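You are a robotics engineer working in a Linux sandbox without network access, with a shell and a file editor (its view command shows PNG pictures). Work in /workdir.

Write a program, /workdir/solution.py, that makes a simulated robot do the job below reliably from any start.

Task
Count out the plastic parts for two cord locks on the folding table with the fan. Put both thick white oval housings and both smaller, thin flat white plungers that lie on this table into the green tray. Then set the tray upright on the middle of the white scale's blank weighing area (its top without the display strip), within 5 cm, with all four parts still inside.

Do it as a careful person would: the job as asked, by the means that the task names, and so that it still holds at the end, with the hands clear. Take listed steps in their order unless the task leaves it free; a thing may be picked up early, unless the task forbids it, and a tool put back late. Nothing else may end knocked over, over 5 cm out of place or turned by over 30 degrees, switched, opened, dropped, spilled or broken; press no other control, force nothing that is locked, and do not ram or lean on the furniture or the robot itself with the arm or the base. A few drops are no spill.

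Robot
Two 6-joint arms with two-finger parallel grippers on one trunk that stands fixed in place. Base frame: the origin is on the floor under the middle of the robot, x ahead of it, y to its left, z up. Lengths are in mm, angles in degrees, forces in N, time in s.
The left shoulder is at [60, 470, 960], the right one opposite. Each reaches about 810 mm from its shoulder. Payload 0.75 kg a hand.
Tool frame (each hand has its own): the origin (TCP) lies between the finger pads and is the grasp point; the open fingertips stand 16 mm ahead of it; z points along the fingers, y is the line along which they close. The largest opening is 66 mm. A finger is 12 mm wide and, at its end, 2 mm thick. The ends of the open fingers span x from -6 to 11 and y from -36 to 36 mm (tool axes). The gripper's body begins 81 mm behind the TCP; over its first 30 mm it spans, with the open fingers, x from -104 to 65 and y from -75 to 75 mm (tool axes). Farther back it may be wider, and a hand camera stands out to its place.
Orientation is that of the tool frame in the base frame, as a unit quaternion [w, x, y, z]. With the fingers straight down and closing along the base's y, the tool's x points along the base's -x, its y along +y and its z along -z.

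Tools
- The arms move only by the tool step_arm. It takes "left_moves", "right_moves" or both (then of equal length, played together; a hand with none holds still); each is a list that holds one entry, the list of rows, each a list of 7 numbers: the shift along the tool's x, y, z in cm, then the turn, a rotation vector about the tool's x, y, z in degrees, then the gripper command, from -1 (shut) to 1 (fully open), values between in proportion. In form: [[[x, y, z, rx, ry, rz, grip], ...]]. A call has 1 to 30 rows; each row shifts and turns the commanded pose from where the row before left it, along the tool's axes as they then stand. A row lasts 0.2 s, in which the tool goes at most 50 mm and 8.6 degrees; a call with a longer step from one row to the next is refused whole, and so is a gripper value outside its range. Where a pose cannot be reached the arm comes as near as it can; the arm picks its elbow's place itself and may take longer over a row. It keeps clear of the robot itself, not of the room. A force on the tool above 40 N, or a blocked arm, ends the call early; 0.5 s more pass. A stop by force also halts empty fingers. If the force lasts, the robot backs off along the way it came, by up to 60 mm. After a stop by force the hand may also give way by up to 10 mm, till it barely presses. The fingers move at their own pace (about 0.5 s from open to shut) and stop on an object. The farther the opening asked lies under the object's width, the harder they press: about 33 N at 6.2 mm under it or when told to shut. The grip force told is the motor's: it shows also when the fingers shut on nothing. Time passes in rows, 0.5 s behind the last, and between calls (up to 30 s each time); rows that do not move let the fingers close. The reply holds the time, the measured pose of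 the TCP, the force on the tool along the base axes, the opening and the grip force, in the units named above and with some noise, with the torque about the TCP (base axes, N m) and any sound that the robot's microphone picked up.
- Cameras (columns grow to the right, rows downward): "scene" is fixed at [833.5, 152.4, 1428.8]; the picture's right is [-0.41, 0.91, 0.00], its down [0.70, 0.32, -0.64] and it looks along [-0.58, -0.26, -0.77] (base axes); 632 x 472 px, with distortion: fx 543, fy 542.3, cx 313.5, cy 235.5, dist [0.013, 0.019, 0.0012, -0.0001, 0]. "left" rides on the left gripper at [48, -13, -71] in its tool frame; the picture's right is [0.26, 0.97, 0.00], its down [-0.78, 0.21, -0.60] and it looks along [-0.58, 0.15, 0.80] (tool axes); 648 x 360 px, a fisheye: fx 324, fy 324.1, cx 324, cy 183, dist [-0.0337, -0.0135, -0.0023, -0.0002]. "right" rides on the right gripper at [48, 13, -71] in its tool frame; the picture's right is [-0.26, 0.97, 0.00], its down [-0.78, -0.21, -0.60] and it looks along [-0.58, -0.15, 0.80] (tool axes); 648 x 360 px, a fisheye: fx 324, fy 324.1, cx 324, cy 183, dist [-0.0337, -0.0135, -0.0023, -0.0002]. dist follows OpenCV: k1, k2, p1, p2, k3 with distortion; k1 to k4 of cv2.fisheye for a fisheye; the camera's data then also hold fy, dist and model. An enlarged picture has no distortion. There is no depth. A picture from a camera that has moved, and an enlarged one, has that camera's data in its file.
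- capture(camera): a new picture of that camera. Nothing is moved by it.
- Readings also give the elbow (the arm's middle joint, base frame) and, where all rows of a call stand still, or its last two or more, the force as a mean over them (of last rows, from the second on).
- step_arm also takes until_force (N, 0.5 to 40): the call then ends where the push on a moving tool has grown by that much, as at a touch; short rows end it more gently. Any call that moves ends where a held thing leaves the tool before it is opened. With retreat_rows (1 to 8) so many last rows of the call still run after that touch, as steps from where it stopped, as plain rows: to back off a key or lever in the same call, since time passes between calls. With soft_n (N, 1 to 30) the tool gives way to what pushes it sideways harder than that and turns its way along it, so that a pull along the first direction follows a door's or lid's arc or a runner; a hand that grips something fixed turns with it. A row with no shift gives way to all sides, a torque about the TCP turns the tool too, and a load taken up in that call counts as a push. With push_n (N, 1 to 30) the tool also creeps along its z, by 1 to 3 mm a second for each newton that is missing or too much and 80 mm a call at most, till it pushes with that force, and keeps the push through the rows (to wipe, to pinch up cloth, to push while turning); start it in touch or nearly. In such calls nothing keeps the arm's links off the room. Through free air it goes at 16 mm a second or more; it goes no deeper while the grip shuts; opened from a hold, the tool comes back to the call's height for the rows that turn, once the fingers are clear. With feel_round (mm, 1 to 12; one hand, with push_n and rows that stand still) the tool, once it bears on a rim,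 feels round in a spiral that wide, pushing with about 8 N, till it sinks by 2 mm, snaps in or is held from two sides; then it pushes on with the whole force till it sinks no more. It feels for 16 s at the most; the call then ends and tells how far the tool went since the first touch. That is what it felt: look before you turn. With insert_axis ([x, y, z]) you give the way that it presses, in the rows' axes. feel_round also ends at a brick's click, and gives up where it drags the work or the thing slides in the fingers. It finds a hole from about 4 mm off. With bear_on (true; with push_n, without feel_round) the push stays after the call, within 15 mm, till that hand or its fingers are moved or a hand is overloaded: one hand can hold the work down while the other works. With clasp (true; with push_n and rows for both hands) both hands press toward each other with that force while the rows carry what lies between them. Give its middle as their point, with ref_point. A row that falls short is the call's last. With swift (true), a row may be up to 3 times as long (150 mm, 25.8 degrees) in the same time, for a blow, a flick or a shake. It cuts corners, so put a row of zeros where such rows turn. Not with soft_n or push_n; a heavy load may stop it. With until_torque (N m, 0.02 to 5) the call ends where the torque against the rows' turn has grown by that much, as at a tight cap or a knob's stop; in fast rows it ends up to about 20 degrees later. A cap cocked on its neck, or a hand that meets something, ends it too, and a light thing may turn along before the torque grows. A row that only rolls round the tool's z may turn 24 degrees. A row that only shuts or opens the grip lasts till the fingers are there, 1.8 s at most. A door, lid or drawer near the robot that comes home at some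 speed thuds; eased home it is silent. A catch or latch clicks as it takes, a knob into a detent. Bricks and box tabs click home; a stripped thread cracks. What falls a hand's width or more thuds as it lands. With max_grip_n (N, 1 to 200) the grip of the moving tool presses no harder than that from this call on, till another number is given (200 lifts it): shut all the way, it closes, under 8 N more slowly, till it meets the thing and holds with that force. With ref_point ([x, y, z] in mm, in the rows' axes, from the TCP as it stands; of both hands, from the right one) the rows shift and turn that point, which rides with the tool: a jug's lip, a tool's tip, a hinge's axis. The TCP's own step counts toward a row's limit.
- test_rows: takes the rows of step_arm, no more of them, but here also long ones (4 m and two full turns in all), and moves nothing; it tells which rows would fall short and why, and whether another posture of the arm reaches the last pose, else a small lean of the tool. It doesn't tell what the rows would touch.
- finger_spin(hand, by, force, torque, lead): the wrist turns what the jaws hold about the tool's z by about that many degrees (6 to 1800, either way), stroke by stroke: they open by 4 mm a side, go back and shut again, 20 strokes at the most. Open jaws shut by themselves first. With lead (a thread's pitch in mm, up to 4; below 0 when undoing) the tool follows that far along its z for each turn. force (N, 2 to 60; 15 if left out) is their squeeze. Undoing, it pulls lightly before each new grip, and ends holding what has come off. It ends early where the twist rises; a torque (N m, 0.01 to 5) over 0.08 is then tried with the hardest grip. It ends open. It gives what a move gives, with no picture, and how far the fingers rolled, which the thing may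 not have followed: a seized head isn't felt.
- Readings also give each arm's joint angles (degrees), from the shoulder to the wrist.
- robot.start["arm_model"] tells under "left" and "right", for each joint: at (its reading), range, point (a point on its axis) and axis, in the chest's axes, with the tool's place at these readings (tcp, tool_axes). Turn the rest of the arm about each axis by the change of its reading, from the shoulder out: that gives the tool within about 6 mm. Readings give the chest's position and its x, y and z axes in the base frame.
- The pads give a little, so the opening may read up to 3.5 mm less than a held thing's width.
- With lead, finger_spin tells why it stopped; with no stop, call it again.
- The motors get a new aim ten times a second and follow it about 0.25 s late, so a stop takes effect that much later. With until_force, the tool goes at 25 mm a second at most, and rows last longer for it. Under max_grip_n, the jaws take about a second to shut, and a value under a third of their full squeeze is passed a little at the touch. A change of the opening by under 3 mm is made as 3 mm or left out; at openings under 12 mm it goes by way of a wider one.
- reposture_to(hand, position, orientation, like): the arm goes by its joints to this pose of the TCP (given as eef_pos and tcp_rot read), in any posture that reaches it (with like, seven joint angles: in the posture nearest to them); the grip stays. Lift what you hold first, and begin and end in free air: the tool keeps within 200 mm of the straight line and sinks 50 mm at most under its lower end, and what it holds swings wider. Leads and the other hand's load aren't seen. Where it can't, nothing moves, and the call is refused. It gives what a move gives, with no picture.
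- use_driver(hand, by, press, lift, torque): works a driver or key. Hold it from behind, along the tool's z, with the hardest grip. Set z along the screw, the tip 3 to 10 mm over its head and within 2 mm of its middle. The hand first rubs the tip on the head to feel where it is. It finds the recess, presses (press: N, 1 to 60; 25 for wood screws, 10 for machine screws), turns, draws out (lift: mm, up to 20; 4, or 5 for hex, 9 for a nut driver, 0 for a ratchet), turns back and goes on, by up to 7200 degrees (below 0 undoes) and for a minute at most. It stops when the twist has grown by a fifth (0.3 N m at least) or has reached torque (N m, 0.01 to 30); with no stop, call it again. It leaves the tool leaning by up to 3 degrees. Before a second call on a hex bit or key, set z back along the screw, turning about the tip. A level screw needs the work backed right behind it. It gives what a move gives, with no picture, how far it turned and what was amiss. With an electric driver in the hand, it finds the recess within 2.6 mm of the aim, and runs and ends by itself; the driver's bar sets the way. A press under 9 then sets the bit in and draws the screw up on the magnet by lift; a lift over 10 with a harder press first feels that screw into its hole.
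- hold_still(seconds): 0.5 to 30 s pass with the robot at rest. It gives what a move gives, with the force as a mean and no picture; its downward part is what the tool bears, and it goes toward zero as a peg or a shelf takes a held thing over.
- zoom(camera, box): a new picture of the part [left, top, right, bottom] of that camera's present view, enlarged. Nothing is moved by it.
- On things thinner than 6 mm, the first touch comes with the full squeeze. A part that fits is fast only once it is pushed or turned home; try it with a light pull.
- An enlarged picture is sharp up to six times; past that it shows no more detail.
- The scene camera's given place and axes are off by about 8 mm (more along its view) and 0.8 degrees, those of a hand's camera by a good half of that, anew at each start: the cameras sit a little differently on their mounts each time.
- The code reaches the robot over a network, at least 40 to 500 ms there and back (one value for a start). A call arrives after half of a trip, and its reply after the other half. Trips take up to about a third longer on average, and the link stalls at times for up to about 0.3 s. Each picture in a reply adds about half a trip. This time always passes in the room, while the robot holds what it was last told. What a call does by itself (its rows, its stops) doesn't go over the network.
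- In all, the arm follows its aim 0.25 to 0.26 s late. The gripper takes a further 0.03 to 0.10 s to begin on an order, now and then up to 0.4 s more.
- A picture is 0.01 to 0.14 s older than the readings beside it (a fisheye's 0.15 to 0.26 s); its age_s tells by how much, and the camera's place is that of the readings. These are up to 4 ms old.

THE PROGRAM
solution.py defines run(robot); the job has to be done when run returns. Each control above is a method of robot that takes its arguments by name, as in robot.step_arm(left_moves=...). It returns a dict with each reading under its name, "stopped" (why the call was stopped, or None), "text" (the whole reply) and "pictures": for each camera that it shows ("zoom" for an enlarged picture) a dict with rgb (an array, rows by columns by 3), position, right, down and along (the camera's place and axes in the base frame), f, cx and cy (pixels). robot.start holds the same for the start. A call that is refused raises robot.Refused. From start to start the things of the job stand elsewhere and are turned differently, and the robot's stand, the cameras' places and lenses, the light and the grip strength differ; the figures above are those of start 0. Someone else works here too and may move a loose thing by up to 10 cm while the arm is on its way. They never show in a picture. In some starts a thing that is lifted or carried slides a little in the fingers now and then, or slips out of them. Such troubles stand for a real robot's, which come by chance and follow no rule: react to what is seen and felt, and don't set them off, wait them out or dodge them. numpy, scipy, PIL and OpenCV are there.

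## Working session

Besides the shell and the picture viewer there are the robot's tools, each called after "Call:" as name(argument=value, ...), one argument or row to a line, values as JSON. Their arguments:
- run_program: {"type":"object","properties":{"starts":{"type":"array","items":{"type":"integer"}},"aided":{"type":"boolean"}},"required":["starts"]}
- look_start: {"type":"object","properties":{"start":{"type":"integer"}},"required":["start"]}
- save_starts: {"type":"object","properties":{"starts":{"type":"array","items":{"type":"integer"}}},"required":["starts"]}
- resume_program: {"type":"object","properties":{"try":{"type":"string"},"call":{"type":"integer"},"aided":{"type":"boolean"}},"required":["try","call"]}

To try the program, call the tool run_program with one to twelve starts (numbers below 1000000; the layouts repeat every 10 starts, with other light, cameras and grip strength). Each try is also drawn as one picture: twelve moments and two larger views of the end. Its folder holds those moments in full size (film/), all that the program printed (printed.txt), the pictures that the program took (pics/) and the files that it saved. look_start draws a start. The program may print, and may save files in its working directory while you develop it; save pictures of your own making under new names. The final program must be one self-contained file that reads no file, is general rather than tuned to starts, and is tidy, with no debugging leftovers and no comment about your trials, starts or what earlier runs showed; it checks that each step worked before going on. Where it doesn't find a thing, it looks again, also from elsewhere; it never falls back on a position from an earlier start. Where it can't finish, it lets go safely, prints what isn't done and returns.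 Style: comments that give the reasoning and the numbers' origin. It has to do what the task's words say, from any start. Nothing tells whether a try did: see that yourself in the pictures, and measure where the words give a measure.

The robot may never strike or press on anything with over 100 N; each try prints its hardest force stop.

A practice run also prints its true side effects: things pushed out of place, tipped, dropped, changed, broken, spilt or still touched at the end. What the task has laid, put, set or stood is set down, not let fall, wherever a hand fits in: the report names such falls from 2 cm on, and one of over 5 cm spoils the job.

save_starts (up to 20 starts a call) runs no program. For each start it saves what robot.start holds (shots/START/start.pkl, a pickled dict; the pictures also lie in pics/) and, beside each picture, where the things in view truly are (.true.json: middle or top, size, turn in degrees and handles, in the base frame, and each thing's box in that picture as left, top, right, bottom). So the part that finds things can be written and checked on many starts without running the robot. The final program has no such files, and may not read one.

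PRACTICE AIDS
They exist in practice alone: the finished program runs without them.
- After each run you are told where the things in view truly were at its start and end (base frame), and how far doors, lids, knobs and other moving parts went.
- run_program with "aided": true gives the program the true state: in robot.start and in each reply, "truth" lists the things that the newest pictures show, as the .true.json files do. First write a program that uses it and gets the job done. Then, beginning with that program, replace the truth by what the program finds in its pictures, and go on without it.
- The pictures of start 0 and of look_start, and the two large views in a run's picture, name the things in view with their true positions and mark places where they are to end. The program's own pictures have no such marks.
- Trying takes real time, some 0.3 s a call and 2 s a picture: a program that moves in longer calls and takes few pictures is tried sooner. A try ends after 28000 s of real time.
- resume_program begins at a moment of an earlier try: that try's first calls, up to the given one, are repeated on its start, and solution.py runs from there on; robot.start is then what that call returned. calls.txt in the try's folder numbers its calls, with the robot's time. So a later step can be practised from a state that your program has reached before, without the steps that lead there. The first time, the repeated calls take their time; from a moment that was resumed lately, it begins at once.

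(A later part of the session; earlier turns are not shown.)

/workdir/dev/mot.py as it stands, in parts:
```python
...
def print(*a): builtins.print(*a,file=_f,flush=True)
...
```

View /tmp/m.png

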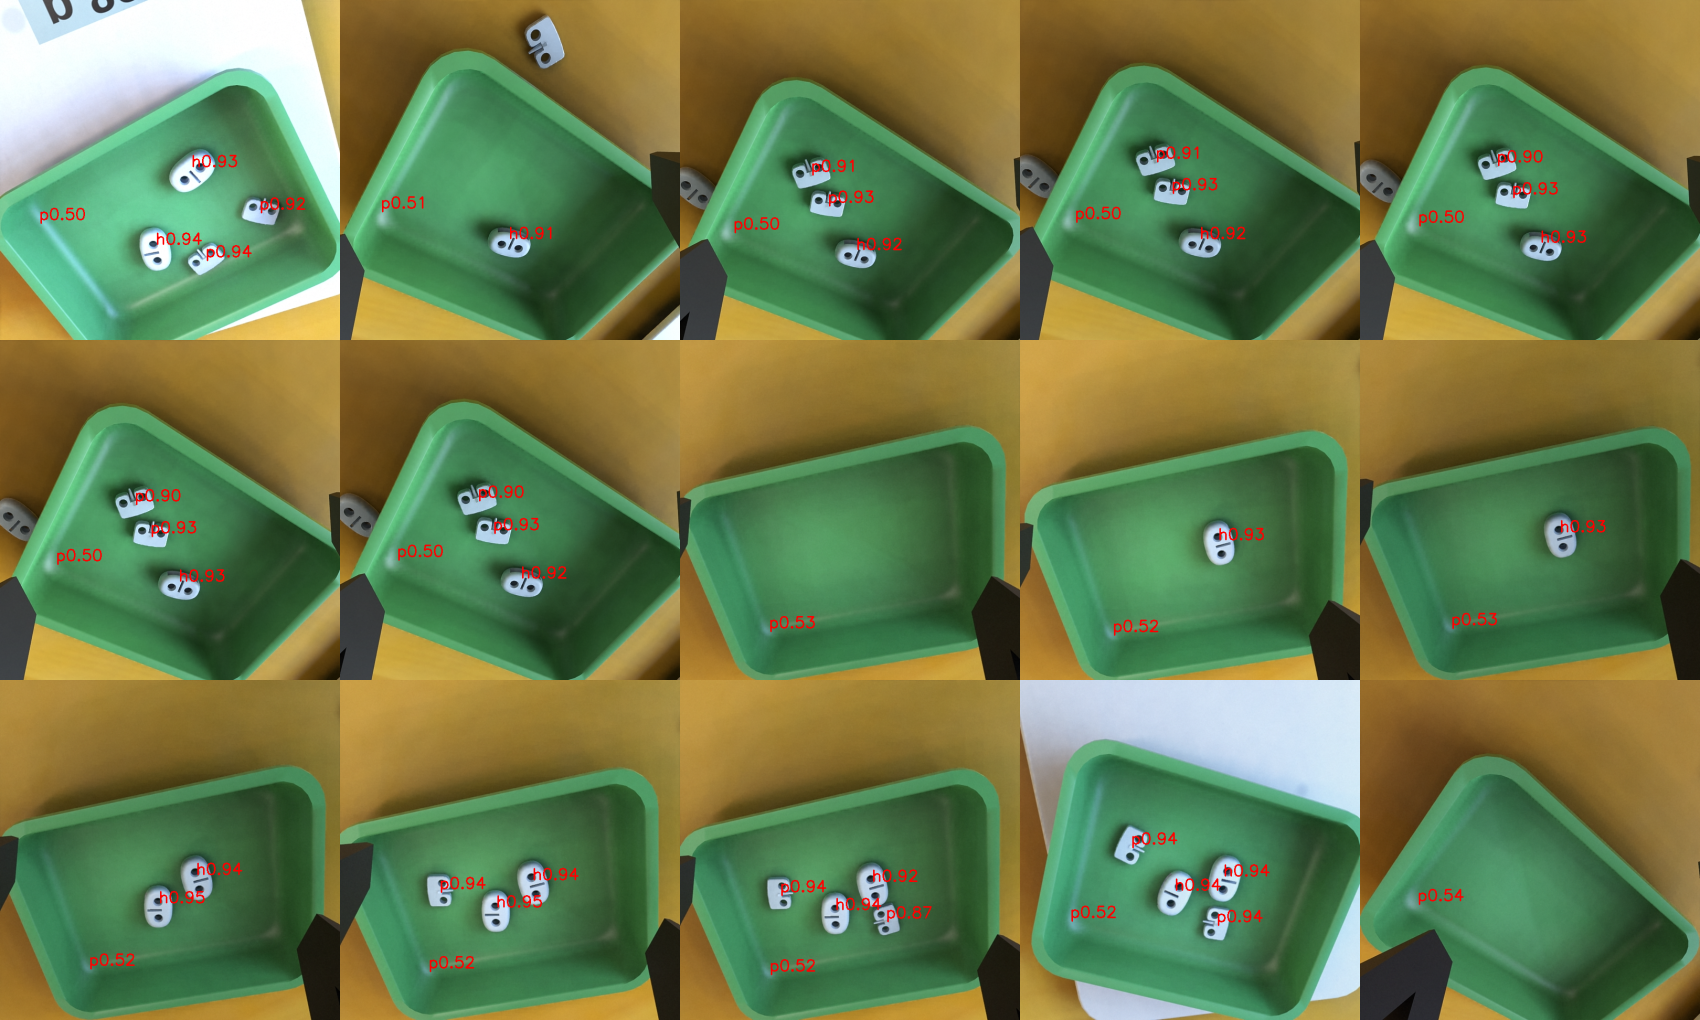

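Call:
run_program(
  starts=[101,105,106,109,110,112,113,114,117,118],
  aided=true,
)

```text
start 101: the program ran to its end; ended at 367 s after 273 calls; force stops 0; side effects: none; picture: runs/013_start101/film.png
truly, at the start (base frame, mm): cord lock housing middle [269.0, 103.0, 704.0], turned -44.0 degrees; pass tray top [401.0, -37.0, 704.0], turned -2.0 degrees; cord lock plunger middle [354.0, -261.0, 702.0], turned 69.0 degrees; cord lock housing middle [366.0, -358.0, 704.0], turned 97.0 degrees; cord lock plunger middle [329.0, -210.0, 702.0], turned 76.0 degrees; green parts tray middle [401.0, -37.0, 717.0], turned -2.0 degrees; kitchen scale pan top [488.0, 140.0, 718.0], turned -90.0 degrees; kitchen scale tare button middle [384.0, 85.0, 719.0], slid to -0.0 (shut 0.0, open 2.0); kitchen scale middle [470.0, 140.0, 709.0], turned -90.0 degrees; beaker of tea middle [400.0, -500.0, 753.0], turned -90.0 degrees; desk fan vanes middle [696.0, -256.0, 965.0], turned to -0.0 degrees (shut 0.0, open 180.0); spray bottle trigger middle [406.0, -614.0, 925.0], turned to -0.0 degrees (shut 0.0, open 20.0); desk fan middle [689.0, -215.0, 899.0], turned 10.0 degrees; folding table middle [550.0, -251.0, 350.0], turned -84.0 degrees; desk fan speed dial middle [701.0, -284.0, 747.0], turned to 0.0 degrees (shut 0.0, open 120.0); spray bottle middle [410.0, -650.0, 835.0], turned -84.0 degrees
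truly, at the end (base frame, mm): cord lock housing middle [538.0, 124.0, 726.0], turned -56.0 degrees; pass tray top [510.0, 141.0, 722.0], turned -1.0 degrees; cord lock plunger middle [534.0, 151.0, 724.0], turned 144.0 degrees; cord lock housing middle [507.0, 126.0, 726.0], turned 86.0 degrees; cord lock plunger middle [480.0, 140.0, 724.0], turned 119.0 degrees; green parts tray middle [510.0, 141.0, 735.0], turned -1.0 degrees; kitchen scale pan top [488.0, 140.0, 718.0], turned -90.0 degrees; beaker of tea middle [400.0, -500.0, 753.0], turned -90.0 degrees; kitchen scale tare button middle [384.0, 85.0, 719.0], slid to -0.0 (shut 0.0, open 2.0); kitchen scale middle [470.0, 140.0, 709.0], turned -90.0 degrees; folding table middle [550.0, -251.0, 350.0], turned -84.0 degrees; desk fan vanes middle [696.0, -256.0, 965.0], turned to 0.0 degrees (shut 0.0, open 180.0)
truly, parts that move: kitchen scale tare button slides from 0 (shut) to 2 (open) mm: -0 at the start, -0 to -0 on the way, -0 at the end; desk fan vanes turns from 0 (shut) to 180 (open) degrees: -0 at the start, -0 to -0 on the way, 0 at the end; spray bottle trigger turns from 0 (shut) to 20 (open) degrees: -0 at the start, -0 to -0 on the way, -0 at the end; desk fan speed dial turns from 0 (shut) to 120 (open) degrees: 0 at the start, 0 to 0 on the way, 0 at the end
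Done: the tray stands on the scale with the four parts in it.
calls 273 pics 78 sim 367 real 638 cpu 80

start 105: the program ran to its end; ended at 662 s after 520 calls; force stops 0; side effects: plunger was dropped, not set down; cord lock plunger was let fall 5 cm into its place; picture: runs/013_start105/film.png
truly, at the start (base frame, mm): cord lock housing middle [301.0, 93.0, 704.0], turned 81.0 degrees; pass tray top [464.0, -31.0, 704.0], turned 86.0 degrees; cord lock plunger middle [358.0, -184.0, 702.0], turned -86.0 degrees; cord lock housing middle [453.0, -153.0, 704.0], turned -128.0 degrees; cord lock plunger middle [387.0, -53.0, 702.0], turned 59.0 degrees; green parts tray middle [464.0, -31.0, 717.0], turned 86.0 degrees; kitchen scale pan top [488.0, 190.0, 718.0], turned -90.0 degrees; desk fan vanes middle [696.0, -206.0, 965.0], turned to -0.0 degrees (shut 0.0, open 180.0); beaker of tea middle [400.0, -450.0, 753.0], turned -90.0 degrees; desk fan middle [689.0, -165.0, 899.0], turned 10.0 degrees; kitchen scale tare button middle [384.0, 135.0, 719.0], slid to -0.0 (shut 0.0, open 2.0); desk fan speed dial middle [701.0, -234.0, 747.0], turned to 0.0 degrees (shut 0.0, open 120.0); folding table middle [549.0, -201.0, 350.0], turned -84.0 degrees; kitchen scale middle [470.0, 190.0, 709.0], turned -90.0 degrees; spray bottle middle [410.0, -600.0, 835.0], turned -84.0 degrees; dish cloth middle [671.0, -491.0, 701.0], its own corners [[505.0, -344.0, 701.0], [524.0, -646.0, 702.0], [827.0, -633.0, 701.0], [809.0, -331.0, 703.0]], 100% lying open
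truly, at the end (base frame, mm): cord lock housing middle [474.0, 215.0, 726.0], turned -85.0 degrees; pass tray top [483.0, 180.0, 722.0], turned 79.0 degrees; cord lock plunger middle [504.0, 177.0, 724.0], turned -81.0 degrees; cord lock housing middle [505.0, 200.0, 726.0], turned -134.0 degrees; cord lock plunger middle [473.0, 168.0, 724.0], turned 2.0 degrees; green parts tray middle [483.0, 180.0, 735.0], turned 79.0 degrees; kitchen scale pan top [488.0, 190.0, 718.0], turned -90.0 degrees; beaker of tea middle [400.0, -450.0, 753.0], turned -90.0 degrees; kitchen scale tare button middle [384.0, 135.0, 719.0], slid to -0.0 (shut 0.0, open 2.0); kitchen scale middle [470.0, 190.0, 709.0], turned -90.0 degrees; spray bottle middle [410.0, -600.0, 835.0], turned -84.0 degrees; desk fan vanes middle [696.0, -206.0, 965.0], turned to 0.0 degrees (shut 0.0, open 180.0)
truly, parts that move: desk fan vanes turns from 0 (shut) to 180 (open) degrees: -0 at the start, -0 to -0 on the way, 0 at the end; kitchen scale tare button slides from 0 (shut) to 2 (open) mm: -0 at the start, -0 to -0 on the way, -0 at the end; desk fan speed dial turns from 0 (shut) to 120 (open) degrees: 0 at the start, 0 to 0 on the way, 0 at the end; spray bottle trigger turns from 0 (shut) to 20 (open) degrees: -0 at the start, -0 to -0 on the way, -0 at the end
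Setback: the fingers are shut on nothing
Setback: stopped in row 6 (right hand): the held thing left the tool; the commanded pose is now the measured one
Setback: the fingers closed to 6 mm, which is not the plunger
Setback: stopped in row 21 (right hand): the held thing left the tool; the commanded pose is now the measured one
Done: the tray stands on the scale with the four parts in it.
calls 520 pics 185 sim 662 real 1050 cpu 142

start 106: the program ran to its end; ended at 372 s after 290 calls; force stops 0; side effects: none; picture: runs/013_start106/film.png
truly, at the start (base frame, mm): cord lock housing middle [391.0, 27.0, 704.0], turned 169.0 degrees; pass tray top [500.0, -29.0, 704.0], turned -105.0 degrees; cord lock plunger middle [434.0, -169.0, 702.0], turned -17.0 degrees; cord lock housing middle [392.0, -279.0, 704.0], turned 36.0 degrees; cord lock plunger middle [383.0, -59.0, 702.0], turned 16.0 degrees; green parts tray middle [500.0, -29.0, 717.0], turned -105.0 degrees; kitchen scale pan top [538.0, 190.0, 718.0], turned -90.0 degrees; kitchen scale tare button middle [434.0, 135.0, 719.0], slid to -0.0 (shut 0.0, open 2.0); kitchen scale middle [520.0, 190.0, 709.0], turned -90.0 degrees; beaker of tea middle [450.0, -450.0, 753.0], turned -90.0 degrees; spray bottle trigger middle [456.0, -564.0, 925.0], turned to -0.0 degrees (shut 0.0, open 20.0); desk fan vanes middle [746.0, -206.0, 965.0], turned to -0.0 degrees (shut 0.0, open 180.0); spray bottle middle [460.0, -600.0, 835.0], turned -84.0 degrees; desk fan middle [739.0, -165.0, 899.0], turned 10.0 degrees; folding table middle [600.0, -201.0, 350.0], turned -84.0 degrees; desk fan speed dial middle [751.0, -234.0, 747.0], turned to 0.0 degrees (shut 0.0, open 120.0)
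truly, at the end (base frame, mm): cord lock housing middle [569.0, 178.0, 726.0], turned 134.0 degrees; pass tray top [550.0, 186.0, 722.0], turned -96.0 degrees; cord lock plunger middle [567.0, 204.0, 724.0], turned -41.0 degrees; cord lock housing middle [545.0, 158.0, 726.0], turned 85.0 degrees; cord lock plunger middle [536.0, 225.0, 724.0], turned 17.0 degrees; green parts tray middle [550.0, 186.0, 735.0], turned -96.0 degrees; kitchen scale pan top [538.0, 190.0, 718.0], turned -90.0 degrees; beaker of tea middle [450.0, -450.0, 753.0], turned -90.0 degrees; kitchen scale tare button middle [434.0, 135.0, 719.0], slid to -0.0 (shut 0.0, open 2.0); kitchen scale middle [520.0, 190.0, 709.0], turned -90.0 degrees; spray bottle middle [460.0, -600.0, 835.0], turned -84.0 degrees
truly, parts that move: kitchen scale tare button slides from 0 (shut) to 2 (open) mm: -0 at the start, -0 to -0 on the way, -0 at the end; spray bottle trigger turns from 0 (shut) to 20 (open) degrees: -0 at the start, -0 to -0 on the way, -0 at the end; desk fan vanes turns from 0 (shut) to 180 (open) degrees: -0 at the start, -0 to -0 on the way, 0 at the end; desk fan speed dial turns from 0 (shut) to 120 (open) degrees: 0 at the start, 0 to 0 on the way, 0 at the end
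Done: the tray stands on the scale with the four parts in it.
calls 290 pics 77 sim 372 real 644 cpu 77

start 109: the program ran to its end; ended at 488 s after 288 calls; force stops 0; side effects: none; picture: runs/013_start109/film.png
truly, at the start (base frame, mm): cord lock housing middle [292.0, 128.0, 704.0], turned 44.0 degrees; pass tray top [432.0, 34.0, 704.0], turned 69.0 degrees; cord lock plunger middle [387.0, -109.0, 702.0], turned 104.0 degrees; cord lock housing middle [509.0, -177.0, 704.0], turned -32.0 degrees; cord lock plunger middle [393.0, 161.0, 702.0], turned -42.0 degrees; green parts tray middle [432.0, 34.0, 717.0], turned 69.0 degrees; kitchen scale pan top [488.0, 290.0, 718.0], turned -90.0 degrees; kitchen scale tare button middle [384.0, 235.0, 719.0], slid to -0.0 (shut 0.0, open 2.0); kitchen scale middle [470.0, 290.0, 709.0], turned -90.0 degrees; beaker of tea middle [400.0, -350.0, 753.0], turned -90.0 degrees; desk fan vanes middle [696.0, -106.0, 965.0], turned to -0.0 degrees (shut 0.0, open 180.0); desk fan middle [689.0, -65.0, 899.0], turned 10.0 degrees; spray bottle trigger middle [406.0, -464.0, 925.0], turned to -0.0 degrees (shut 0.0, open 20.0); folding table middle [550.0, -101.0, 350.0], turned -84.0 degrees; desk fan speed dial middle [701.0, -134.0, 747.0], turned to 0.0 degrees (shut 0.0, open 120.0)
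truly, at the end (base frame, mm): cord lock housing middle [521.0, 255.0, 726.0], turned -51.0 degrees; pass tray top [496.0, 289.0, 722.0], turned 69.0 degrees; cord lock plunger middle [472.0, 264.0, 724.0], turned -179.0 degrees; cord lock housing middle [513.0, 289.0, 726.0], turned 53.0 degrees; cord lock plunger middle [482.0, 290.0, 724.0], turned -110.0 degrees; green parts tray middle [496.0, 289.0, 735.0], turned 69.0 degrees; kitchen scale pan top [488.0, 290.0, 718.0], turned -90.0 degrees; spray bottle trigger middle [406.0, -464.0, 925.0], turned to -0.0 degrees (shut 0.0, open 20.0); beaker of tea middle [400.0, -350.0, 753.0], turned -90.0 degrees; kitchen scale tare button middle [384.0, 235.0, 719.0], slid to -0.0 (shut 0.0, open 2.0); spray bottle middle [410.0, -500.0, 835.0], turned -84.0 degrees; kitchen scale middle [470.0, 290.0, 709.0], turned -90.0 degrees
truly, parts that move: kitchen scale tare button slides from 0 (shut) to 2 (open) mm: -0 at the start, -0 to -0 on the way, -0 at the end; desk fan vanes turns from 0 (shut) to 180 (open) degrees: -0 at the start, -0 to -0 on the way, 0 at the end; spray bottle trigger turns from 0 (shut) to 20 (open) degrees: -0 at the start, -0 to -0 on the way, -0 at the end; desk fan speed dial turns from 0 (shut) to 120 (open) degrees: 0 at the start, 0 to 0 on the way, 0 at the end
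Done: the tray stands on the scale with the four parts in it.
calls 288 pics 77 sim 488 real 754 cpu 93

start 110: the program ran to its end; ended at 408 s after 274 calls; force stops 0; side effects: none; picture: runs/013_start110/film.png
truly, at the start (base frame, mm): cord lock housing middle [292.0, 39.0, 704.0], turned 64.0 degrees; pass tray top [441.0, -23.0, 704.0], turned -3.0 degrees; cord lock plunger middle [380.0, -124.0, 702.0], turned 107.0 degrees; cord lock housing middle [434.0, -146.0, 704.0], turned -153.0 degrees; cord lock plunger middle [336.0, 1.0, 702.0], turned -138.0 degrees; green parts tray middle [441.0, -23.0, 717.0], turned -3.0 degrees; kitchen scale pan top [488.0, 190.0, 718.0], turned -90.0 degrees; kitchen scale tare button middle [384.0, 135.0, 719.0], slid to -0.0 (shut 0.0, open 2.0); kitchen scale middle [470.0, 190.0, 709.0], turned -90.0 degrees; desk fan vanes middle [696.0, -206.0, 965.0], turned to -0.0 degrees (shut 0.0, open 180.0); beaker of tea middle [400.0, -450.0, 753.0], turned -90.0 degrees; desk fan middle [689.0, -165.0, 899.0], turned 10.0 degrees; spray bottle trigger middle [406.0, -564.0, 925.0], turned to -0.0 degrees (shut 0.0, open 20.0); folding table middle [549.0, -201.0, 350.0], turned -84.0 degrees; desk fan speed dial middle [701.0, -234.0, 747.0], turned to 0.0 degrees (shut 0.0, open 120.0); spray bottle middle [410.0, -600.0, 835.0], turned -84.0 degrees
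truly, at the end (base frame, mm): cord lock housing middle [484.0, 170.0, 726.0], turned 99.0 degrees; pass tray top [487.0, 179.0, 722.0], turned -3.0 degrees; cord lock plunger middle [512.0, 192.0, 724.0], turned 140.0 degrees; cord lock housing middle [456.0, 191.0, 726.0], turned -95.0 degrees; cord lock plunger middle [456.0, 163.0, 724.0], turned -99.0 degrees; green parts tray middle [487.0, 179.0, 735.0], turned -3.0 degrees; kitchen scale pan top [488.0, 190.0, 718.0], turned -90.0 degrees; beaker of tea middle [400.0, -450.0, 753.0], turned -90.0 degrees; kitchen scale tare button middle [384.0, 135.0, 719.0], slid to -0.0 (shut 0.0, open 2.0); spray bottle trigger middle [406.0, -564.0, 925.0], turned to -0.0 degrees (shut 0.0, open 20.0); kitchen scale middle [470.0, 190.0, 709.0], turned -90.0 degrees; spray bottle middle [410.0, -600.0, 835.0], turned -84.0 degrees; desk fan vanes middle [696.0, -206.0, 965.0], turned to 0.0 degrees (shut 0.0, open 180.0)
truly, parts that move: kitchen scale tare button slides from 0 (shut) to 2 (open) mm: -0 at the start, -0 to -0 on the way, -0 at the end; desk fan vanes turns from 0 (shut) to 180 (open) degrees: -0 at the start, -0 to -0 on the way, 0 at the end; spray bottle trigger turns from 0 (shut) to 20 (open) degrees: -0 at the start, -0 to -0 on the way, -0 at the end; desk fan speed dial turns from 0 (shut) to 120 (open) degrees: 0 at the start, 0 to 0 on the way, 0 at the end
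Done: the tray stands on the scale with the four parts in it.
calls 274 pics 81 sim 408 real 687 cpu 80

start 112: the program ran to its end; ended at 515 s after 318 calls; force stops 0; side effects: none; picture: runs/013_start112/film.png
truly, at the start (base frame, mm): cord lock housing middle [276.0, -88.0, 704.0], turned -84.0 degrees; pass tray top [463.0, -114.0, 704.0], turned -85.0 degrees; cord lock plunger middle [378.0, -61.0, 702.0], turned 173.0 degrees; cord lock housing middle [344.0, -206.0, 704.0], turned -66.0 degrees; cord lock plunger middle [357.0, -161.0, 702.0], turned 165.0 degrees; green parts tray middle [463.0, -114.0, 717.0], turned -85.0 degrees; kitchen scale pan top [488.0, 140.0, 718.0], turned -90.0 degrees; kitchen scale tare button middle [384.0, 85.0, 719.0], slid to -0.0 (shut 0.0, open 2.0); desk fan vanes middle [696.0, -256.0, 965.0], turned to -0.0 degrees (shut 0.0, open 180.0); kitchen scale middle [470.0, 140.0, 709.0], turned -90.0 degrees; desk fan middle [689.0, -215.0, 899.0], turned 10.0 degrees; beaker of tea middle [400.0, -500.0, 753.0], turned -90.0 degrees; spray bottle trigger middle [406.0, -614.0, 925.0], turned to -0.0 degrees (shut 0.0, open 20.0); desk fan speed dial middle [701.0, -284.0, 747.0], turned to 0.0 degrees (shut 0.0, open 120.0); folding table middle [550.0, -251.0, 350.0], turned -84.0 degrees
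truly, at the end (base frame, mm): cord lock housing middle [509.0, 97.0, 726.0], turned -18.0 degrees; pass tray top [509.0, 122.0, 722.0], turned -88.0 degrees; cord lock plunger middle [507.0, 147.0, 724.0], turned -110.0 degrees; cord lock housing middle [523.0, 124.0, 726.0], turned -143.0 degrees; cord lock plunger middle [486.0, 122.0, 724.0], turned 96.0 degrees; green parts tray middle [509.0, 122.0, 735.0], turned -88.0 degrees; kitchen scale pan top [488.0, 140.0, 718.0], turned -90.0 degrees; beaker of tea middle [400.0, -500.0, 753.0], turned -90.0 degrees; kitchen scale tare button middle [384.0, 85.0, 719.0], slid to -0.0 (shut 0.0, open 2.0); kitchen scale middle [470.0, 140.0, 709.0], turned -90.0 degrees; desk fan vanes middle [696.0, -256.0, 965.0], turned to 0.0 degrees (shut 0.0, open 180.0); folding table middle [550.0, -251.0, 350.0], turned -84.0 degrees
truly, parts that move: kitchen scale tare button slides from 0 (shut) to 2 (open) mm: -0 at the start, -0 to -0 on the way, -0 at the end; desk fan vanes turns from 0 (shut) to 180 (open) degrees: -0 at the start, -0 to -0 on the way, 0 at the end; spray bottle trigger turns from 0 (shut) to 20 (open) degrees: -0 at the start, -0 to -0 on the way, -0 at the end; desk fan speed dial turns from 0 (shut) to 120 (open) degrees: 0 at the start, 0 to 0 on the way, 0 at the end
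Done: the tray stands on the scale with the four parts in it.
calls 318 pics 87 sim 515 real 789 cpu 86

start 113: the program ran to its end; ended at 422 s after 312 calls; force stops 0; side effects: none; picture: runs/013_start113/film.png
truly, at the start (base frame, mm): cord lock housing middle [325.0, 29.0, 704.0], turned -1.0 degrees; pass tray top [442.0, 2.0, 704.0], turned 179.0 degrees; cord lock plunger middle [387.0, -212.0, 702.0], turned 133.0 degrees; cord lock housing middle [383.0, -131.0, 704.0], turned 106.0 degrees; cord lock plunger middle [325.0, 13.0, 702.0], turned -179.0 degrees; green parts tray middle [442.0, 2.0, 717.0], turned 179.0 degrees; kitchen scale pan top [488.0, 190.0, 718.0], turned -90.0 degrees; desk fan vanes middle [696.0, -206.0, 965.0], turned to -0.0 degrees (shut 0.0, open 180.0); kitchen scale tare button middle [384.0, 135.0, 719.0], slid to -0.0 (shut 0.0, open 2.0); kitchen scale middle [470.0, 190.0, 709.0], turned -90.0 degrees; desk fan middle [689.0, -165.0, 899.0], turned 10.0 degrees; beaker of tea middle [400.0, -450.0, 753.0], turned -90.0 degrees; spray bottle trigger middle [406.0, -564.0, 925.0], turned to -0.0 degrees (shut 0.0, open 20.0); desk fan speed dial middle [701.0, -234.0, 747.0], turned to 0.0 degrees (shut 0.0, open 120.0); folding table middle [550.0, -201.0, 350.0], turned -84.0 degrees; spray bottle middle [410.0, -600.0, 835.0], turned -84.0 degrees
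truly, at the end (base frame, mm): cord lock housing middle [534.0, 190.0, 726.0], turned 51.0 degrees; pass tray top [508.0, 179.0, 722.0], turned 178.0 degrees; cord lock plunger middle [485.0, 190.0, 724.0], turned 164.0 degrees; cord lock housing middle [510.0, 191.0, 726.0], turned 51.0 degrees; cord lock plunger middle [481.0, 166.0, 724.0], turned 177.0 degrees; green parts tray middle [508.0, 179.0, 735.0], turned 178.0 degrees; kitchen scale pan top [488.0, 190.0, 718.0], turned -90.0 degrees; beaker of tea middle [400.0, -450.0, 753.0], turned -90.0 degrees; kitchen scale tare button middle [384.0, 135.0, 719.0], slid to -0.0 (shut 0.0, open 2.0); kitchen scale middle [470.0, 190.0, 709.0], turned -90.0 degrees; spray bottle middle [410.0, -600.0, 835.0], turned -84.0 degrees; desk fan vanes middle [696.0, -206.0, 965.0], turned to 0.0 degrees (shut 0.0, open 180.0); folding table middle [550.0, -201.0, 350.0], turned -84.0 degrees
truly, parts that move: desk fan vanes turns from 0 (shut) to 180 (open) degrees: -0 at the start, -0 to -0 on the way, 0 at the end; kitchen scale tare button slides from 0 (shut) to 2 (open) mm: -0 at the start, -0 to -0 on the way, -0 at the end; spray bottle trigger turns from 0 (shut) to 20 (open) degrees: -0 at the start, -0 to -0 on the way, -0 at the end; desk fan speed dial turns from 0 (shut) to 120 (open) degrees: 0 at the start, 0 to 0 on the way, 0 at the end
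Setback: stopped in row 10 (left hand): the held thing left the tool; the commanded pose is now the measured one
Done: the tray stands on the scale with the four parts in it.
calls 312 pics 88 sim 422 real 701 cpu 94

start 114: the program ran to its end; ended at 384 s after 290 calls; force stops 0; side effects: none; picture: runs/013_start114/film.png
truly, at the start (base frame, mm): cord lock housing middle [266.0, 125.0, 704.0], turned 155.0 degrees; pass tray top [407.0, -51.0, 704.0], turned 84.0 degrees; cord lock plunger middle [383.0, -186.0, 702.0], turned 166.0 degrees; cord lock housing middle [312.0, -162.0, 704.0], turned -1.0 degrees; cord lock plunger middle [308.0, -49.0, 702.0], turned -58.0 degrees; green parts tray middle [407.0, -51.0, 717.0], turned 84.0 degrees; kitchen scale pan top [438.0, 140.0, 718.0], turned -90.0 degrees; desk fan vanes middle [646.0, -256.0, 965.0], turned to -0.0 degrees (shut 0.0, open 180.0); kitchen scale middle [420.0, 140.0, 709.0], turned -90.0 degrees; kitchen scale tare button middle [334.0, 85.0, 719.0], slid to -0.0 (shut 0.0, open 2.0); desk fan middle [639.0, -215.0, 899.0], turned 10.0 degrees; desk fan speed dial middle [651.0, -284.0, 747.0], turned to 0.0 degrees (shut 0.0, open 120.0); beaker of tea middle [350.0, -500.0, 753.0], turned -90.0 degrees; folding table middle [500.0, -251.0, 350.0], turned -84.0 degrees; spray bottle trigger middle [356.0, -614.0, 925.0], turned to -0.0 degrees (shut 0.0, open 20.0); dish cloth middle [621.0, -541.0, 701.0], its own corners [[455.0, -393.0, 701.0], [474.0, -696.0, 702.0], [777.0, -683.0, 701.0], [759.0, -381.0, 703.0]], 100% lying open
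truly, at the end (base frame, mm): cord lock housing middle [471.0, 116.0, 726.0], turned 122.0 degrees; pass tray top [453.0, 123.0, 722.0], turned 83.0 degrees; cord lock plunger middle [459.0, 178.0, 724.0], turned 171.0 degrees; cord lock housing middle [449.0, 97.0, 726.0], turned 74.0 degrees; cord lock plunger middle [454.0, 157.0, 724.0], turned -7.0 degrees; green parts tray middle [453.0, 123.0, 735.0], turned 83.0 degrees; kitchen scale pan top [438.0, 140.0, 718.0], turned -90.0 degrees; beaker of tea middle [350.0, -500.0, 753.0], turned -90.0 degrees; kitchen scale tare button middle [334.0, 85.0, 719.0], slid to -0.0 (shut 0.0, open 2.0); kitchen scale middle [420.0, 140.0, 709.0], turned -90.0 degrees; spray bottle trigger middle [356.0, -614.0, 925.0], turned to -0.0 degrees (shut 0.0, open 20.0); desk fan vanes middle [646.0, -256.0, 965.0], turned to 0.0 degrees (shut 0.0, open 180.0); spray bottle middle [360.0, -650.0, 835.0], turned -84.0 degrees; folding table middle [500.0, -251.0, 350.0], turned -84.0 degrees; desk fan middle [639.0, -215.0, 899.0], turned 10.0 degrees; desk fan speed dial middle [651.0, -284.0, 747.0], turned to 0.0 degrees (shut 0.0, open 120.0)
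truly, parts that move: desk fan vanes turns from 0 (shut) to 180 (open) degrees: -0 at the start, -0 to -0 on the way, 0 at the end; kitchen scale tare button slides from 0 (shut) to 2 (open) mm: -0 at the start, -0 to -0 on the way, -0 at the end; desk fan speed dial turns from 0 (shut) to 120 (open) degrees: 0 at the start, 0 to 0 on the way, 0 at the end; spray bottle trigger turns from 0 (shut) to 20 (open) degrees: -0 at the start, -0 to -0 on the way, -0 at the end
Done: the tray stands on the scale with the four parts in it.
calls 290 pics 79 sim 384 real 672 cpu 91

start 117: the program ran to its end; ended at 392 s after 269 calls; force stops 0; side effects: none; picture: runs/013_start117/film.png
truly, at the start (base frame, mm): cord lock housing middle [279.0, -48.0, 704.0], turned 19.0 degrees; pass tray top [376.0, -74.0, 704.0], turned 95.0 degrees; cord lock plunger middle [326.0, -209.0, 702.0], turned 127.0 degrees; cord lock housing middle [432.0, -238.0, 704.0], turned -79.0 degrees; cord lock plunger middle [329.0, 30.0, 702.0], turned -83.0 degrees; green parts tray middle [376.0, -74.0, 717.0], turned 95.0 degrees; kitchen scale pan top [438.0, 190.0, 718.0], turned -90.0 degrees; kitchen scale tare button middle [334.0, 135.0, 719.0], slid to -0.0 (shut 0.0, open 2.0); kitchen scale middle [420.0, 190.0, 709.0], turned -90.0 degrees; desk fan vanes middle [646.0, -206.0, 965.0], turned to -0.0 degrees (shut 0.0, open 180.0); desk fan middle [639.0, -165.0, 899.0], turned 10.0 degrees; beaker of tea middle [350.0, -450.0, 753.0], turned -90.0 degrees; spray bottle trigger middle [356.0, -564.0, 925.0], turned to -0.0 degrees (shut 0.0, open 20.0); desk fan speed dial middle [651.0, -234.0, 747.0], turned to 0.0 degrees (shut 0.0, open 120.0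); folding table middle [499.0, -201.0, 350.0], turned -84.0 degrees
truly, at the end (base frame, mm): cord lock housing middle [414.0, 214.0, 726.0], turned 85.0 degrees; pass tray top [414.0, 187.0, 722.0], turned 93.0 degrees; cord lock plunger middle [416.0, 160.0, 724.0], turned 168.0 degrees; cord lock housing middle [398.0, 187.0, 726.0], turned -155.0 degrees; cord lock plunger middle [435.0, 193.0, 724.0], turned -70.0 degrees; green parts tray middle [414.0, 187.0, 735.0], turned 93.0 degrees; kitchen scale pan top [438.0, 190.0, 718.0], turned -90.0 degrees; beaker of tea middle [350.0, -450.0, 753.0], turned -90.0 degrees; kitchen scale tare button middle [334.0, 135.0, 719.0], slid to -0.0 (shut 0.0, open 2.0); kitchen scale middle [420.0, 190.0, 709.0], turned -90.0 degrees; desk fan vanes middle [646.0, -206.0, 965.0], turned to 0.0 degrees (shut 0.0, open 180.0); desk fan middle [639.0, -165.0, 899.0], turned 10.0 degrees; folding table middle [499.0, -201.0, 350.0], turned -84.0 degrees; desk fan speed dial middle [651.0, -234.0, 747.0], turned to 0.0 degrees (shut 0.0, open 120.0)
truly, parts that move: kitchen scale tare button slides from 0 (shut) to 2 (open) mm: -0 at the start, -0 to -0 on the way, -0 at the end; desk fan vanes turns from 0 (shut) to 180 (open) degrees: -0 at the start, -0 to -0 on the way, 0 at the end; spray bottle trigger turns from 0 (shut) to 20 (open) degrees: -0 at the start, -0 to -0 on the way, -0 at the end; desk fan speed dial turns from 0 (shut) to 120 (open) degrees: 0 at the start, 0 to 0 on the way, 0 at the end
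Done: the tray stands on the scale with the four parts in it.
calls 269 pics 76 sim 392 real 676 cpu 84

start 118: the program ran to its end; ended at 432 s after 273 calls; force stops 0; side effects: none; picture: runs/013_start118/film.png
truly, at the start (base frame, mm): cord lock housing middle [437.0, 114.0, 704.0], turned -158.0 degrees; pass tray top [478.0, -2.0, 704.0], turned -90.0 degrees; cord lock plunger middle [404.0, -185.0, 702.0], turned 65.0 degrees; cord lock housing middle [476.0, -195.0, 704.0], turned 137.0 degrees; cord lock plunger middle [368.0, -30.0, 702.0], turned -102.0 degrees; green parts tray middle [478.0, -2.0, 717.0], turned -90.0 degrees; kitchen scale pan top [538.0, 240.0, 718.0], turned -90.0 degrees; kitchen scale tare button middle [434.0, 185.0, 719.0], slid to -0.0 (shut 0.0, open 2.0); kitchen scale middle [520.0, 240.0, 709.0], turned -90.0 degrees; beaker of tea middle [450.0, -400.0, 753.0], turned -90.0 degrees; spray bottle trigger middle [456.0, -514.0, 925.0], turned to -0.0 degrees (shut 0.0, open 20.0); desk fan vanes middle [746.0, -156.0, 965.0], turned to -0.0 degrees (shut 0.0, open 180.0); desk fan middle [739.0, -115.0, 899.0], turned 10.0 degrees
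truly, at the end (base frame, mm): cord lock housing middle [551.0, 235.0, 726.0], turned 134.0 degrees; pass tray top [535.0, 233.0, 722.0], turned -89.0 degrees; cord lock plunger middle [549.0, 264.0, 724.0], turned 141.0 degrees; cord lock housing middle [539.0, 203.0, 726.0], turned -99.0 degrees; cord lock plunger middle [520.0, 258.0, 724.0], turned -108.0 degrees; green parts tray middle [535.0, 233.0, 735.0], turned -89.0 degrees; kitchen scale pan top [538.0, 240.0, 718.0], turned -90.0 degrees; beaker of tea middle [450.0, -400.0, 753.0], turned -90.0 degrees; spray bottle trigger middle [456.0, -514.0, 925.0], turned to -0.0 degrees (shut 0.0, open 20.0); kitchen scale tare button middle [434.0, 185.0, 719.0], slid to -0.0 (shut 0.0, open 2.0); kitchen scale middle [520.0, 240.0, 709.0], turned -90.0 degrees; spray bottle middle [460.0, -550.0, 835.0], turned -84.0 degrees
truly, parts that move: kitchen scale tare button slides from 0 (shut) to 2 (open) mm: -0 at the start, -0 to -0 on the way, -0 at the end; spray bottle trigger turns from 0 (shut) to 20 (open) degrees: -0 at the start, -0 to -0 on the way, -0 at the end; desk fan vanes turns from 0 (shut) to 180 (open) degrees: -0 at the start, -0 to -0 on the way, 0 at the end; desk fan speed dial turns from 0 (shut) to 120 (open) degrees: 0 at the start, 0 to 0 on the way, 0 at the end
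Done: the tray stands on the scale with the four parts in it.
calls 273 pics 75 sim 432 real 687 cpu 75
```

```bash
cd /workdir; grep -n -B9 -A1 "SETBACK" runs/013_start105/log.txt | grep -v -E "follow ->|next_step|STOP/SOUND" | cut -c1-215; echo; grep -n -B7 -A1 "SETBACK" runs/013_start113/log.txt | grep -v -E "follow ->|next_step|STOP/SOUND" | cut -c1-215
```

```text
120-   touch right [709.0, 708.7, 709.2, 707.9, 704.6, 704.7, 704.4] xyerr [0.8 1.5] z 704.5 F [ -4.8 -11.7   6.9]
121-   FELT 2.0 total 1.4 lean 31
122-   find_parts pic33 -> [plunger(373,-35 y242 b0 s0.80 err[-14  18])]
123-   move right P([380.5 -34.4 712. ] h-6 t31) err [-1.3 -1.1 -4.1] F [  9.2  16.2 -10.7] 
124-   move right P([379.2 -35.6 712. ] h-6 t30) err [-0.5 -0.8 -0.6] F [  8.4  15.4 -10.9] 
125-   move right P([375.7 -35.  712.5] h-6 t30) err [ 0.2 -2.3 -0.6] F [-0.3 -2.1 -9.6] 
126-   touch right [711.9, 715.2, 714.4, 712.0, 709.8, 705.9, 705.4, 703.0, 702.6, 702.6] xyerr [1.5 3.3] z 702.6 F [0.4 0.5 6.1]
127-   FELT 0.1 total 1.5 lean 30
128-   find_parts pic34 -> [plunger(374,-35 y242 b0 s0.83 err[-13  18])]
129:!! SETBACK the fingers are shut on nothing
--
167-   touch right [712.6, 709.9, 707.6, 706.2, 704.4, 703.0, 702.0, 699.8, 699.8, 699.7] xyerr [-0.4  1.2] z 699.7 F [ 5.8 12.3  4.1]
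168-   FELT -2.9 total -2.1 lean 30
169-   find_parts pic47 -> [housing(292,96 y73 b0 s0.66 err[-9  3])]
170-   grip right 0 -> 14.8 P([296.9  94.8 701.9] h91 t30)
171->> lay_in_tray  C(5.6 right P([303.1 100.  700. ] h91 t30) 18  st532)  call 138 t=190
172-   cheapest -> C(18.4 right P([466.6  22.9 703. ] h50 t31)   st537)
173-   move right P([296.9  94.8 748. ] h91 t30) err [-1.7 -3.6 -7.7] F [  9.5  17.4 -10.2] 
174-   move right P([295.2  91.2 748. ] h91 t30) err [-1.7 -0.6 -1. ] F [ 6.2 13.9 -9.3] 
176:!! SETBACK stopped in row 6 (right hand): the held thing left the tool; the commanded pose is now the measured one
--
285-   FELT 10.2 total 12.3 lean 10
286-   find_parts pic77 -> [plunger(389,-55 y264 b0 s0.61 err[-5 -2])]
287-   move right P([390.3 -47.6 712. ] h84 t10) err [ 0.1 -0.6 -0.1] F [10.8 12.9 -9.5] 
288-   move right P([388.7 -54.4 711.2] h84 t10) err [-0.7 -0.1 -0.5] F [13.2 16.8 -7.9] 
289-   touch right [710.7, 710.6, 710.6, 708.4, 706.9, 705.4, 703.7, 701.8, 701.6, 698.3, 693.4, 693.7, 692.4, 691.5, 690.8, 690.7, 690.6] xyerr [1.  1.8] z 690.7 F [11.2 10.7  7.5]
290-   FELT -10.2 total 2.1 lean 11
291-   find_parts pic78 -> [plunger(389,-50 y262 b0 s0.72 err[-5  3])]
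292-   TRUTH moved green parts tray [451.0, -40.0, 717.0] -> [447.0, -44.0, 717.0] 81.0 tilt 0 foot 700.0
293-   grip right 0 -> 6.3 P([389.4 -52.9 701. ] h84 t11)
294:!! SETBACK the fingers closed to 6 mm, which is not the plunger
--
333-   touch right [711.2, 707.4, 707.1, 706.1, 703.7, 703.6, 703.6] xyerr [-0.2  1.7] z 703.6 F [2.4 9.2 8.3]
334-   FELT 1.8 total 2.9 lean -21
335-   find_parts pic90 -> [plunger(383,-35 y264 b0 s0.62 err[-5 17])]
336-   grip right 0 -> 17.3 P([384.1 -34.  701.7] h171 t20)
337->> lay_in_tray  C(19.4 right P([390.6 -33.5 700. ] h171 t20) 18  st518)  call 304 t=396
338-   cheapest -> C(17.1 right P([452.8 -61.  703. ] h76 t10)   st541)
339-   move right P([384.1 -34.  748. ] h171 t20) err [-0.4 -2.5 -7.2] F [ 9.1 17.8 -9.4] 
340-   move right P([383.7 -36.4 748. ] h171 t20) err [-0.5 -1.5 -0.1] F [ 7.4 11.6 -9.9] 
342:!! SETBACK stopped in row 21 (right hand): the held thing left the tool; the commanded pose is now the measured one

178-   find_parts pic48 -> [housing(325,29 y-6 b0 s0.91 err[0 0]) plunger(325,11 y-2 b0 s0.89 err[ 0 -1])]
179-   grip left 0 -> 17.4 P([326.4  12.5 699.7] h-92 t0)
180->> lay_in_tray  C(5.8 left P([328.1  10.  700. ] h-92 t0) 18  st539)  call 157 t=207
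181-   cheapest -> C(25.7 left P([467.2 -28.8 703. ] h-51 t24)   st564)
182-   move left P([326.4  12.5 748. ] h-92 t0) err [-1.3  0.4 -3.7] F [  9.9 -16.4  -8.7] 
183-   move left P([325.1  12.9 748. ] h-92 t0) err [-0.2  0.3 -0.7] F [ 11.  -17.1  -8. ] 
185:!! SETBACK stopped in row 10 (left hand): the held thing left the tool; the commanded pose is now the measured one
```

```bash
cd /workdir; grep -h "ease" runs/013_*/log.txt | cut -c1-150 | head -14; grep -c "BLOCKED" runs/013_*/log.txt; python3 - <<'E'
import re,glob,numpy as np
num=lambda s:[float(x) for x in re.findall(r'-?\d+\.?\d*',s)]
A=[]
for f in sorted(glob.glob('/workdir/runs/01[23]_*/log.txt')):
    r=[num(l)[:8] for l in open(f) if 'HELD' in l];A+=r
    print(f.split('/')[3],' '.join('%.0f/%.0f/%.0f(t%.0f)'%(x[2],x[5],x[7],x[6]) for x in r))
A=np.array(A);print('tip',A[:,2].mean(),A[:,2].std(),'centre-tip',(A[:,5]-A[:,2]).mean(),(A[:,5]-A[:,2]).std(),'foot-tip',(A[:,7]-A[:,2]).mean(),(A[:,7]-A[:,2]).std(),(A[:,7]-A[:,2]).min())
E
```

```text
   ease right [744.1, 740.4, 731.3, 725.2, 716.1] err [-0.1 -0.5  1.1] F [1.  0.5 4.5]
   ease right [747.4, 739.9, 733.7, 725.9, 715.7] err [-0.4 -2.7  0.7] F [ -9.9 -13.    6.2]
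   ease right [747.9, 741.5, 734.5, 726.8, 718.6, 713.3] err [-1.  -1.3 -1.7] F [-10.7 -15.7   5.6]
   ease left [749.1, 740.3, 733.0, 725.7, 716.1] err [-0.8  1.1  1.1] F [-12.1  19.    6. ]
   ease left [745.0, 737.3, 729.1, 722.3, 714.3] err [1.3 0.7 1.3] F [-6.6 16.   6.9]
   ease right [748.3, 740.5, 733.2, 726.1, 718.2, 713.5] err [-0.7 -1.  -1.5] F [-11.4 -14.5   5.8]
   ease left [746.8, 737.8, 733.5, 724.9, 715.7] err [-1.3  1.8  0.7] F [-15.4  17.6   7.4]
   ease right [740.8, 737.3, 730.8, 723.5, 715.0] err [ 0.  -0.9  0. ] F [-10.7 -13.2   7. ]
   ease left [744.6, 737.8, 730.6, 721.9, 714.1] err [-2.3  0.2  1.1] F [-16.7  17.8   7.2]
   ease right [740.7, 738.6, 731.6, 725.1, 717.6] err [-0.7 -0.4  2.6] F [3.8 3.3 4.5]
   ease right [747.4, 738.9, 731.3, 724.5, 714.4] err [ 1.2 -0.9 -0.6] F [-17.6 -16.    5.2]
   ease right [748.6, 741.1, 733.7, 725.2, 716.9] err [ 0.4 -0.3  1.9] F [-17.5 -17.5   5.4]
   ease left [747.8, 740.2, 732.6, 722.6, 716.9] err [ 1.7 -1.5  1.9] F [-14.5  14.    7.9]
   ease left [743.6, 738.0, 730.6, 722.4, 715.8] err [ 1.7 -0.5  1.7] F [-13.8  18.    6.1]
runs/013_start101/log.txt:0
runs/013_start105/log.txt:0
runs/013_start106/log.txt:0
runs/013_start109/log.txt:0
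runs/013_start110/log.txt:0
runs/013_start112/log.txt:0
runs/013_start113/log.txt:0
runs/013_start114/log.txt:0
runs/013_start117/log.txt:0
runs/013_start118/log.txt:0
012_start100 752/755/750(t3) 754/758/751(t16) 753/751/748(t10) 749/749/746(t13)
012_start101 744/746/741(t9) 745/745/743(t8) 746/747/744(t8) 747/744/735(t34)
012_start102 748/749/746(t9) 749/752/748(t2) 748/751/745(t16) 747/748/745(t10)
012_start103 750/753/746(t17) 755/756/752(t12) 746/745/742(t8) 750/753/749(t2)
012_start104 746/747/745(t4) 746/751/746(t3) 750/748/746(t4) 741/743/736(t17)
012_start105 749/747/743(t14) 752/752/749(t3) 753/752/747(t6) 751/752/747(t6)
012_start106 751/752/745(t20) 746/751/743(t24) 750/751/747(t22) 750/750/747(t12)
012_start107 750/751/749(t2) 751/754/748(t9) 747/755/749(t7) 745/747/744(t11)
012_start108 750/755/748(t23) 751/752/746(t7) 746/745/740(t31) 753/752/748(t14)
012_start109 748/742/738(t1) 752/754/751(t16) 749/753/744(t23) 747/747/744(t6)
013_start101 744/747/741(t9) 744/743/740(t14) 744/747/745(t1) 746/744/734(t33)
013_start105 747/744/739(t22) 749/750/742(t157) 753/754/749(t4)
013_start106 754/752/748(t0) 745/749/742(t17) 750/751/746(t21) 752/750/749(t1)
013_start109 749/751/748(t10) 751/756/747(t23) 750/743/738(t4) 748/747/744(t5)
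013_start110 749/751/745(t11) 749/750/746(t14) 751/754/750(t2) 751/753/751(t2)
013_start112 748/750/744(t15) 753/755/753(t2) 752/755/751(t2) 750/752/750(t1)
013_start113 749/752/744(t24) 747/748/745(t9) 751/752/748(t3) 750/749/747(t5)
013_start114 744/748/744(t4) 747/746/744(t6) 750/751/742(t33) 749/748/745(t6)
013_start117 748/756/751(t8) 749/752/750(t1) 749/753/749(t3) 749/749/747(t3)
013_start118 752/760/751(t23) 750/754/748(t8) 750/750/745(t31) 753/753/751(t3)
tip 749.1012658227849 2.793368896171382 centre-tip 1.2025316455696275 2.644314401515418 foot-tip -3.3544303797468285 2.787667119057082 -12.299999999999955
```

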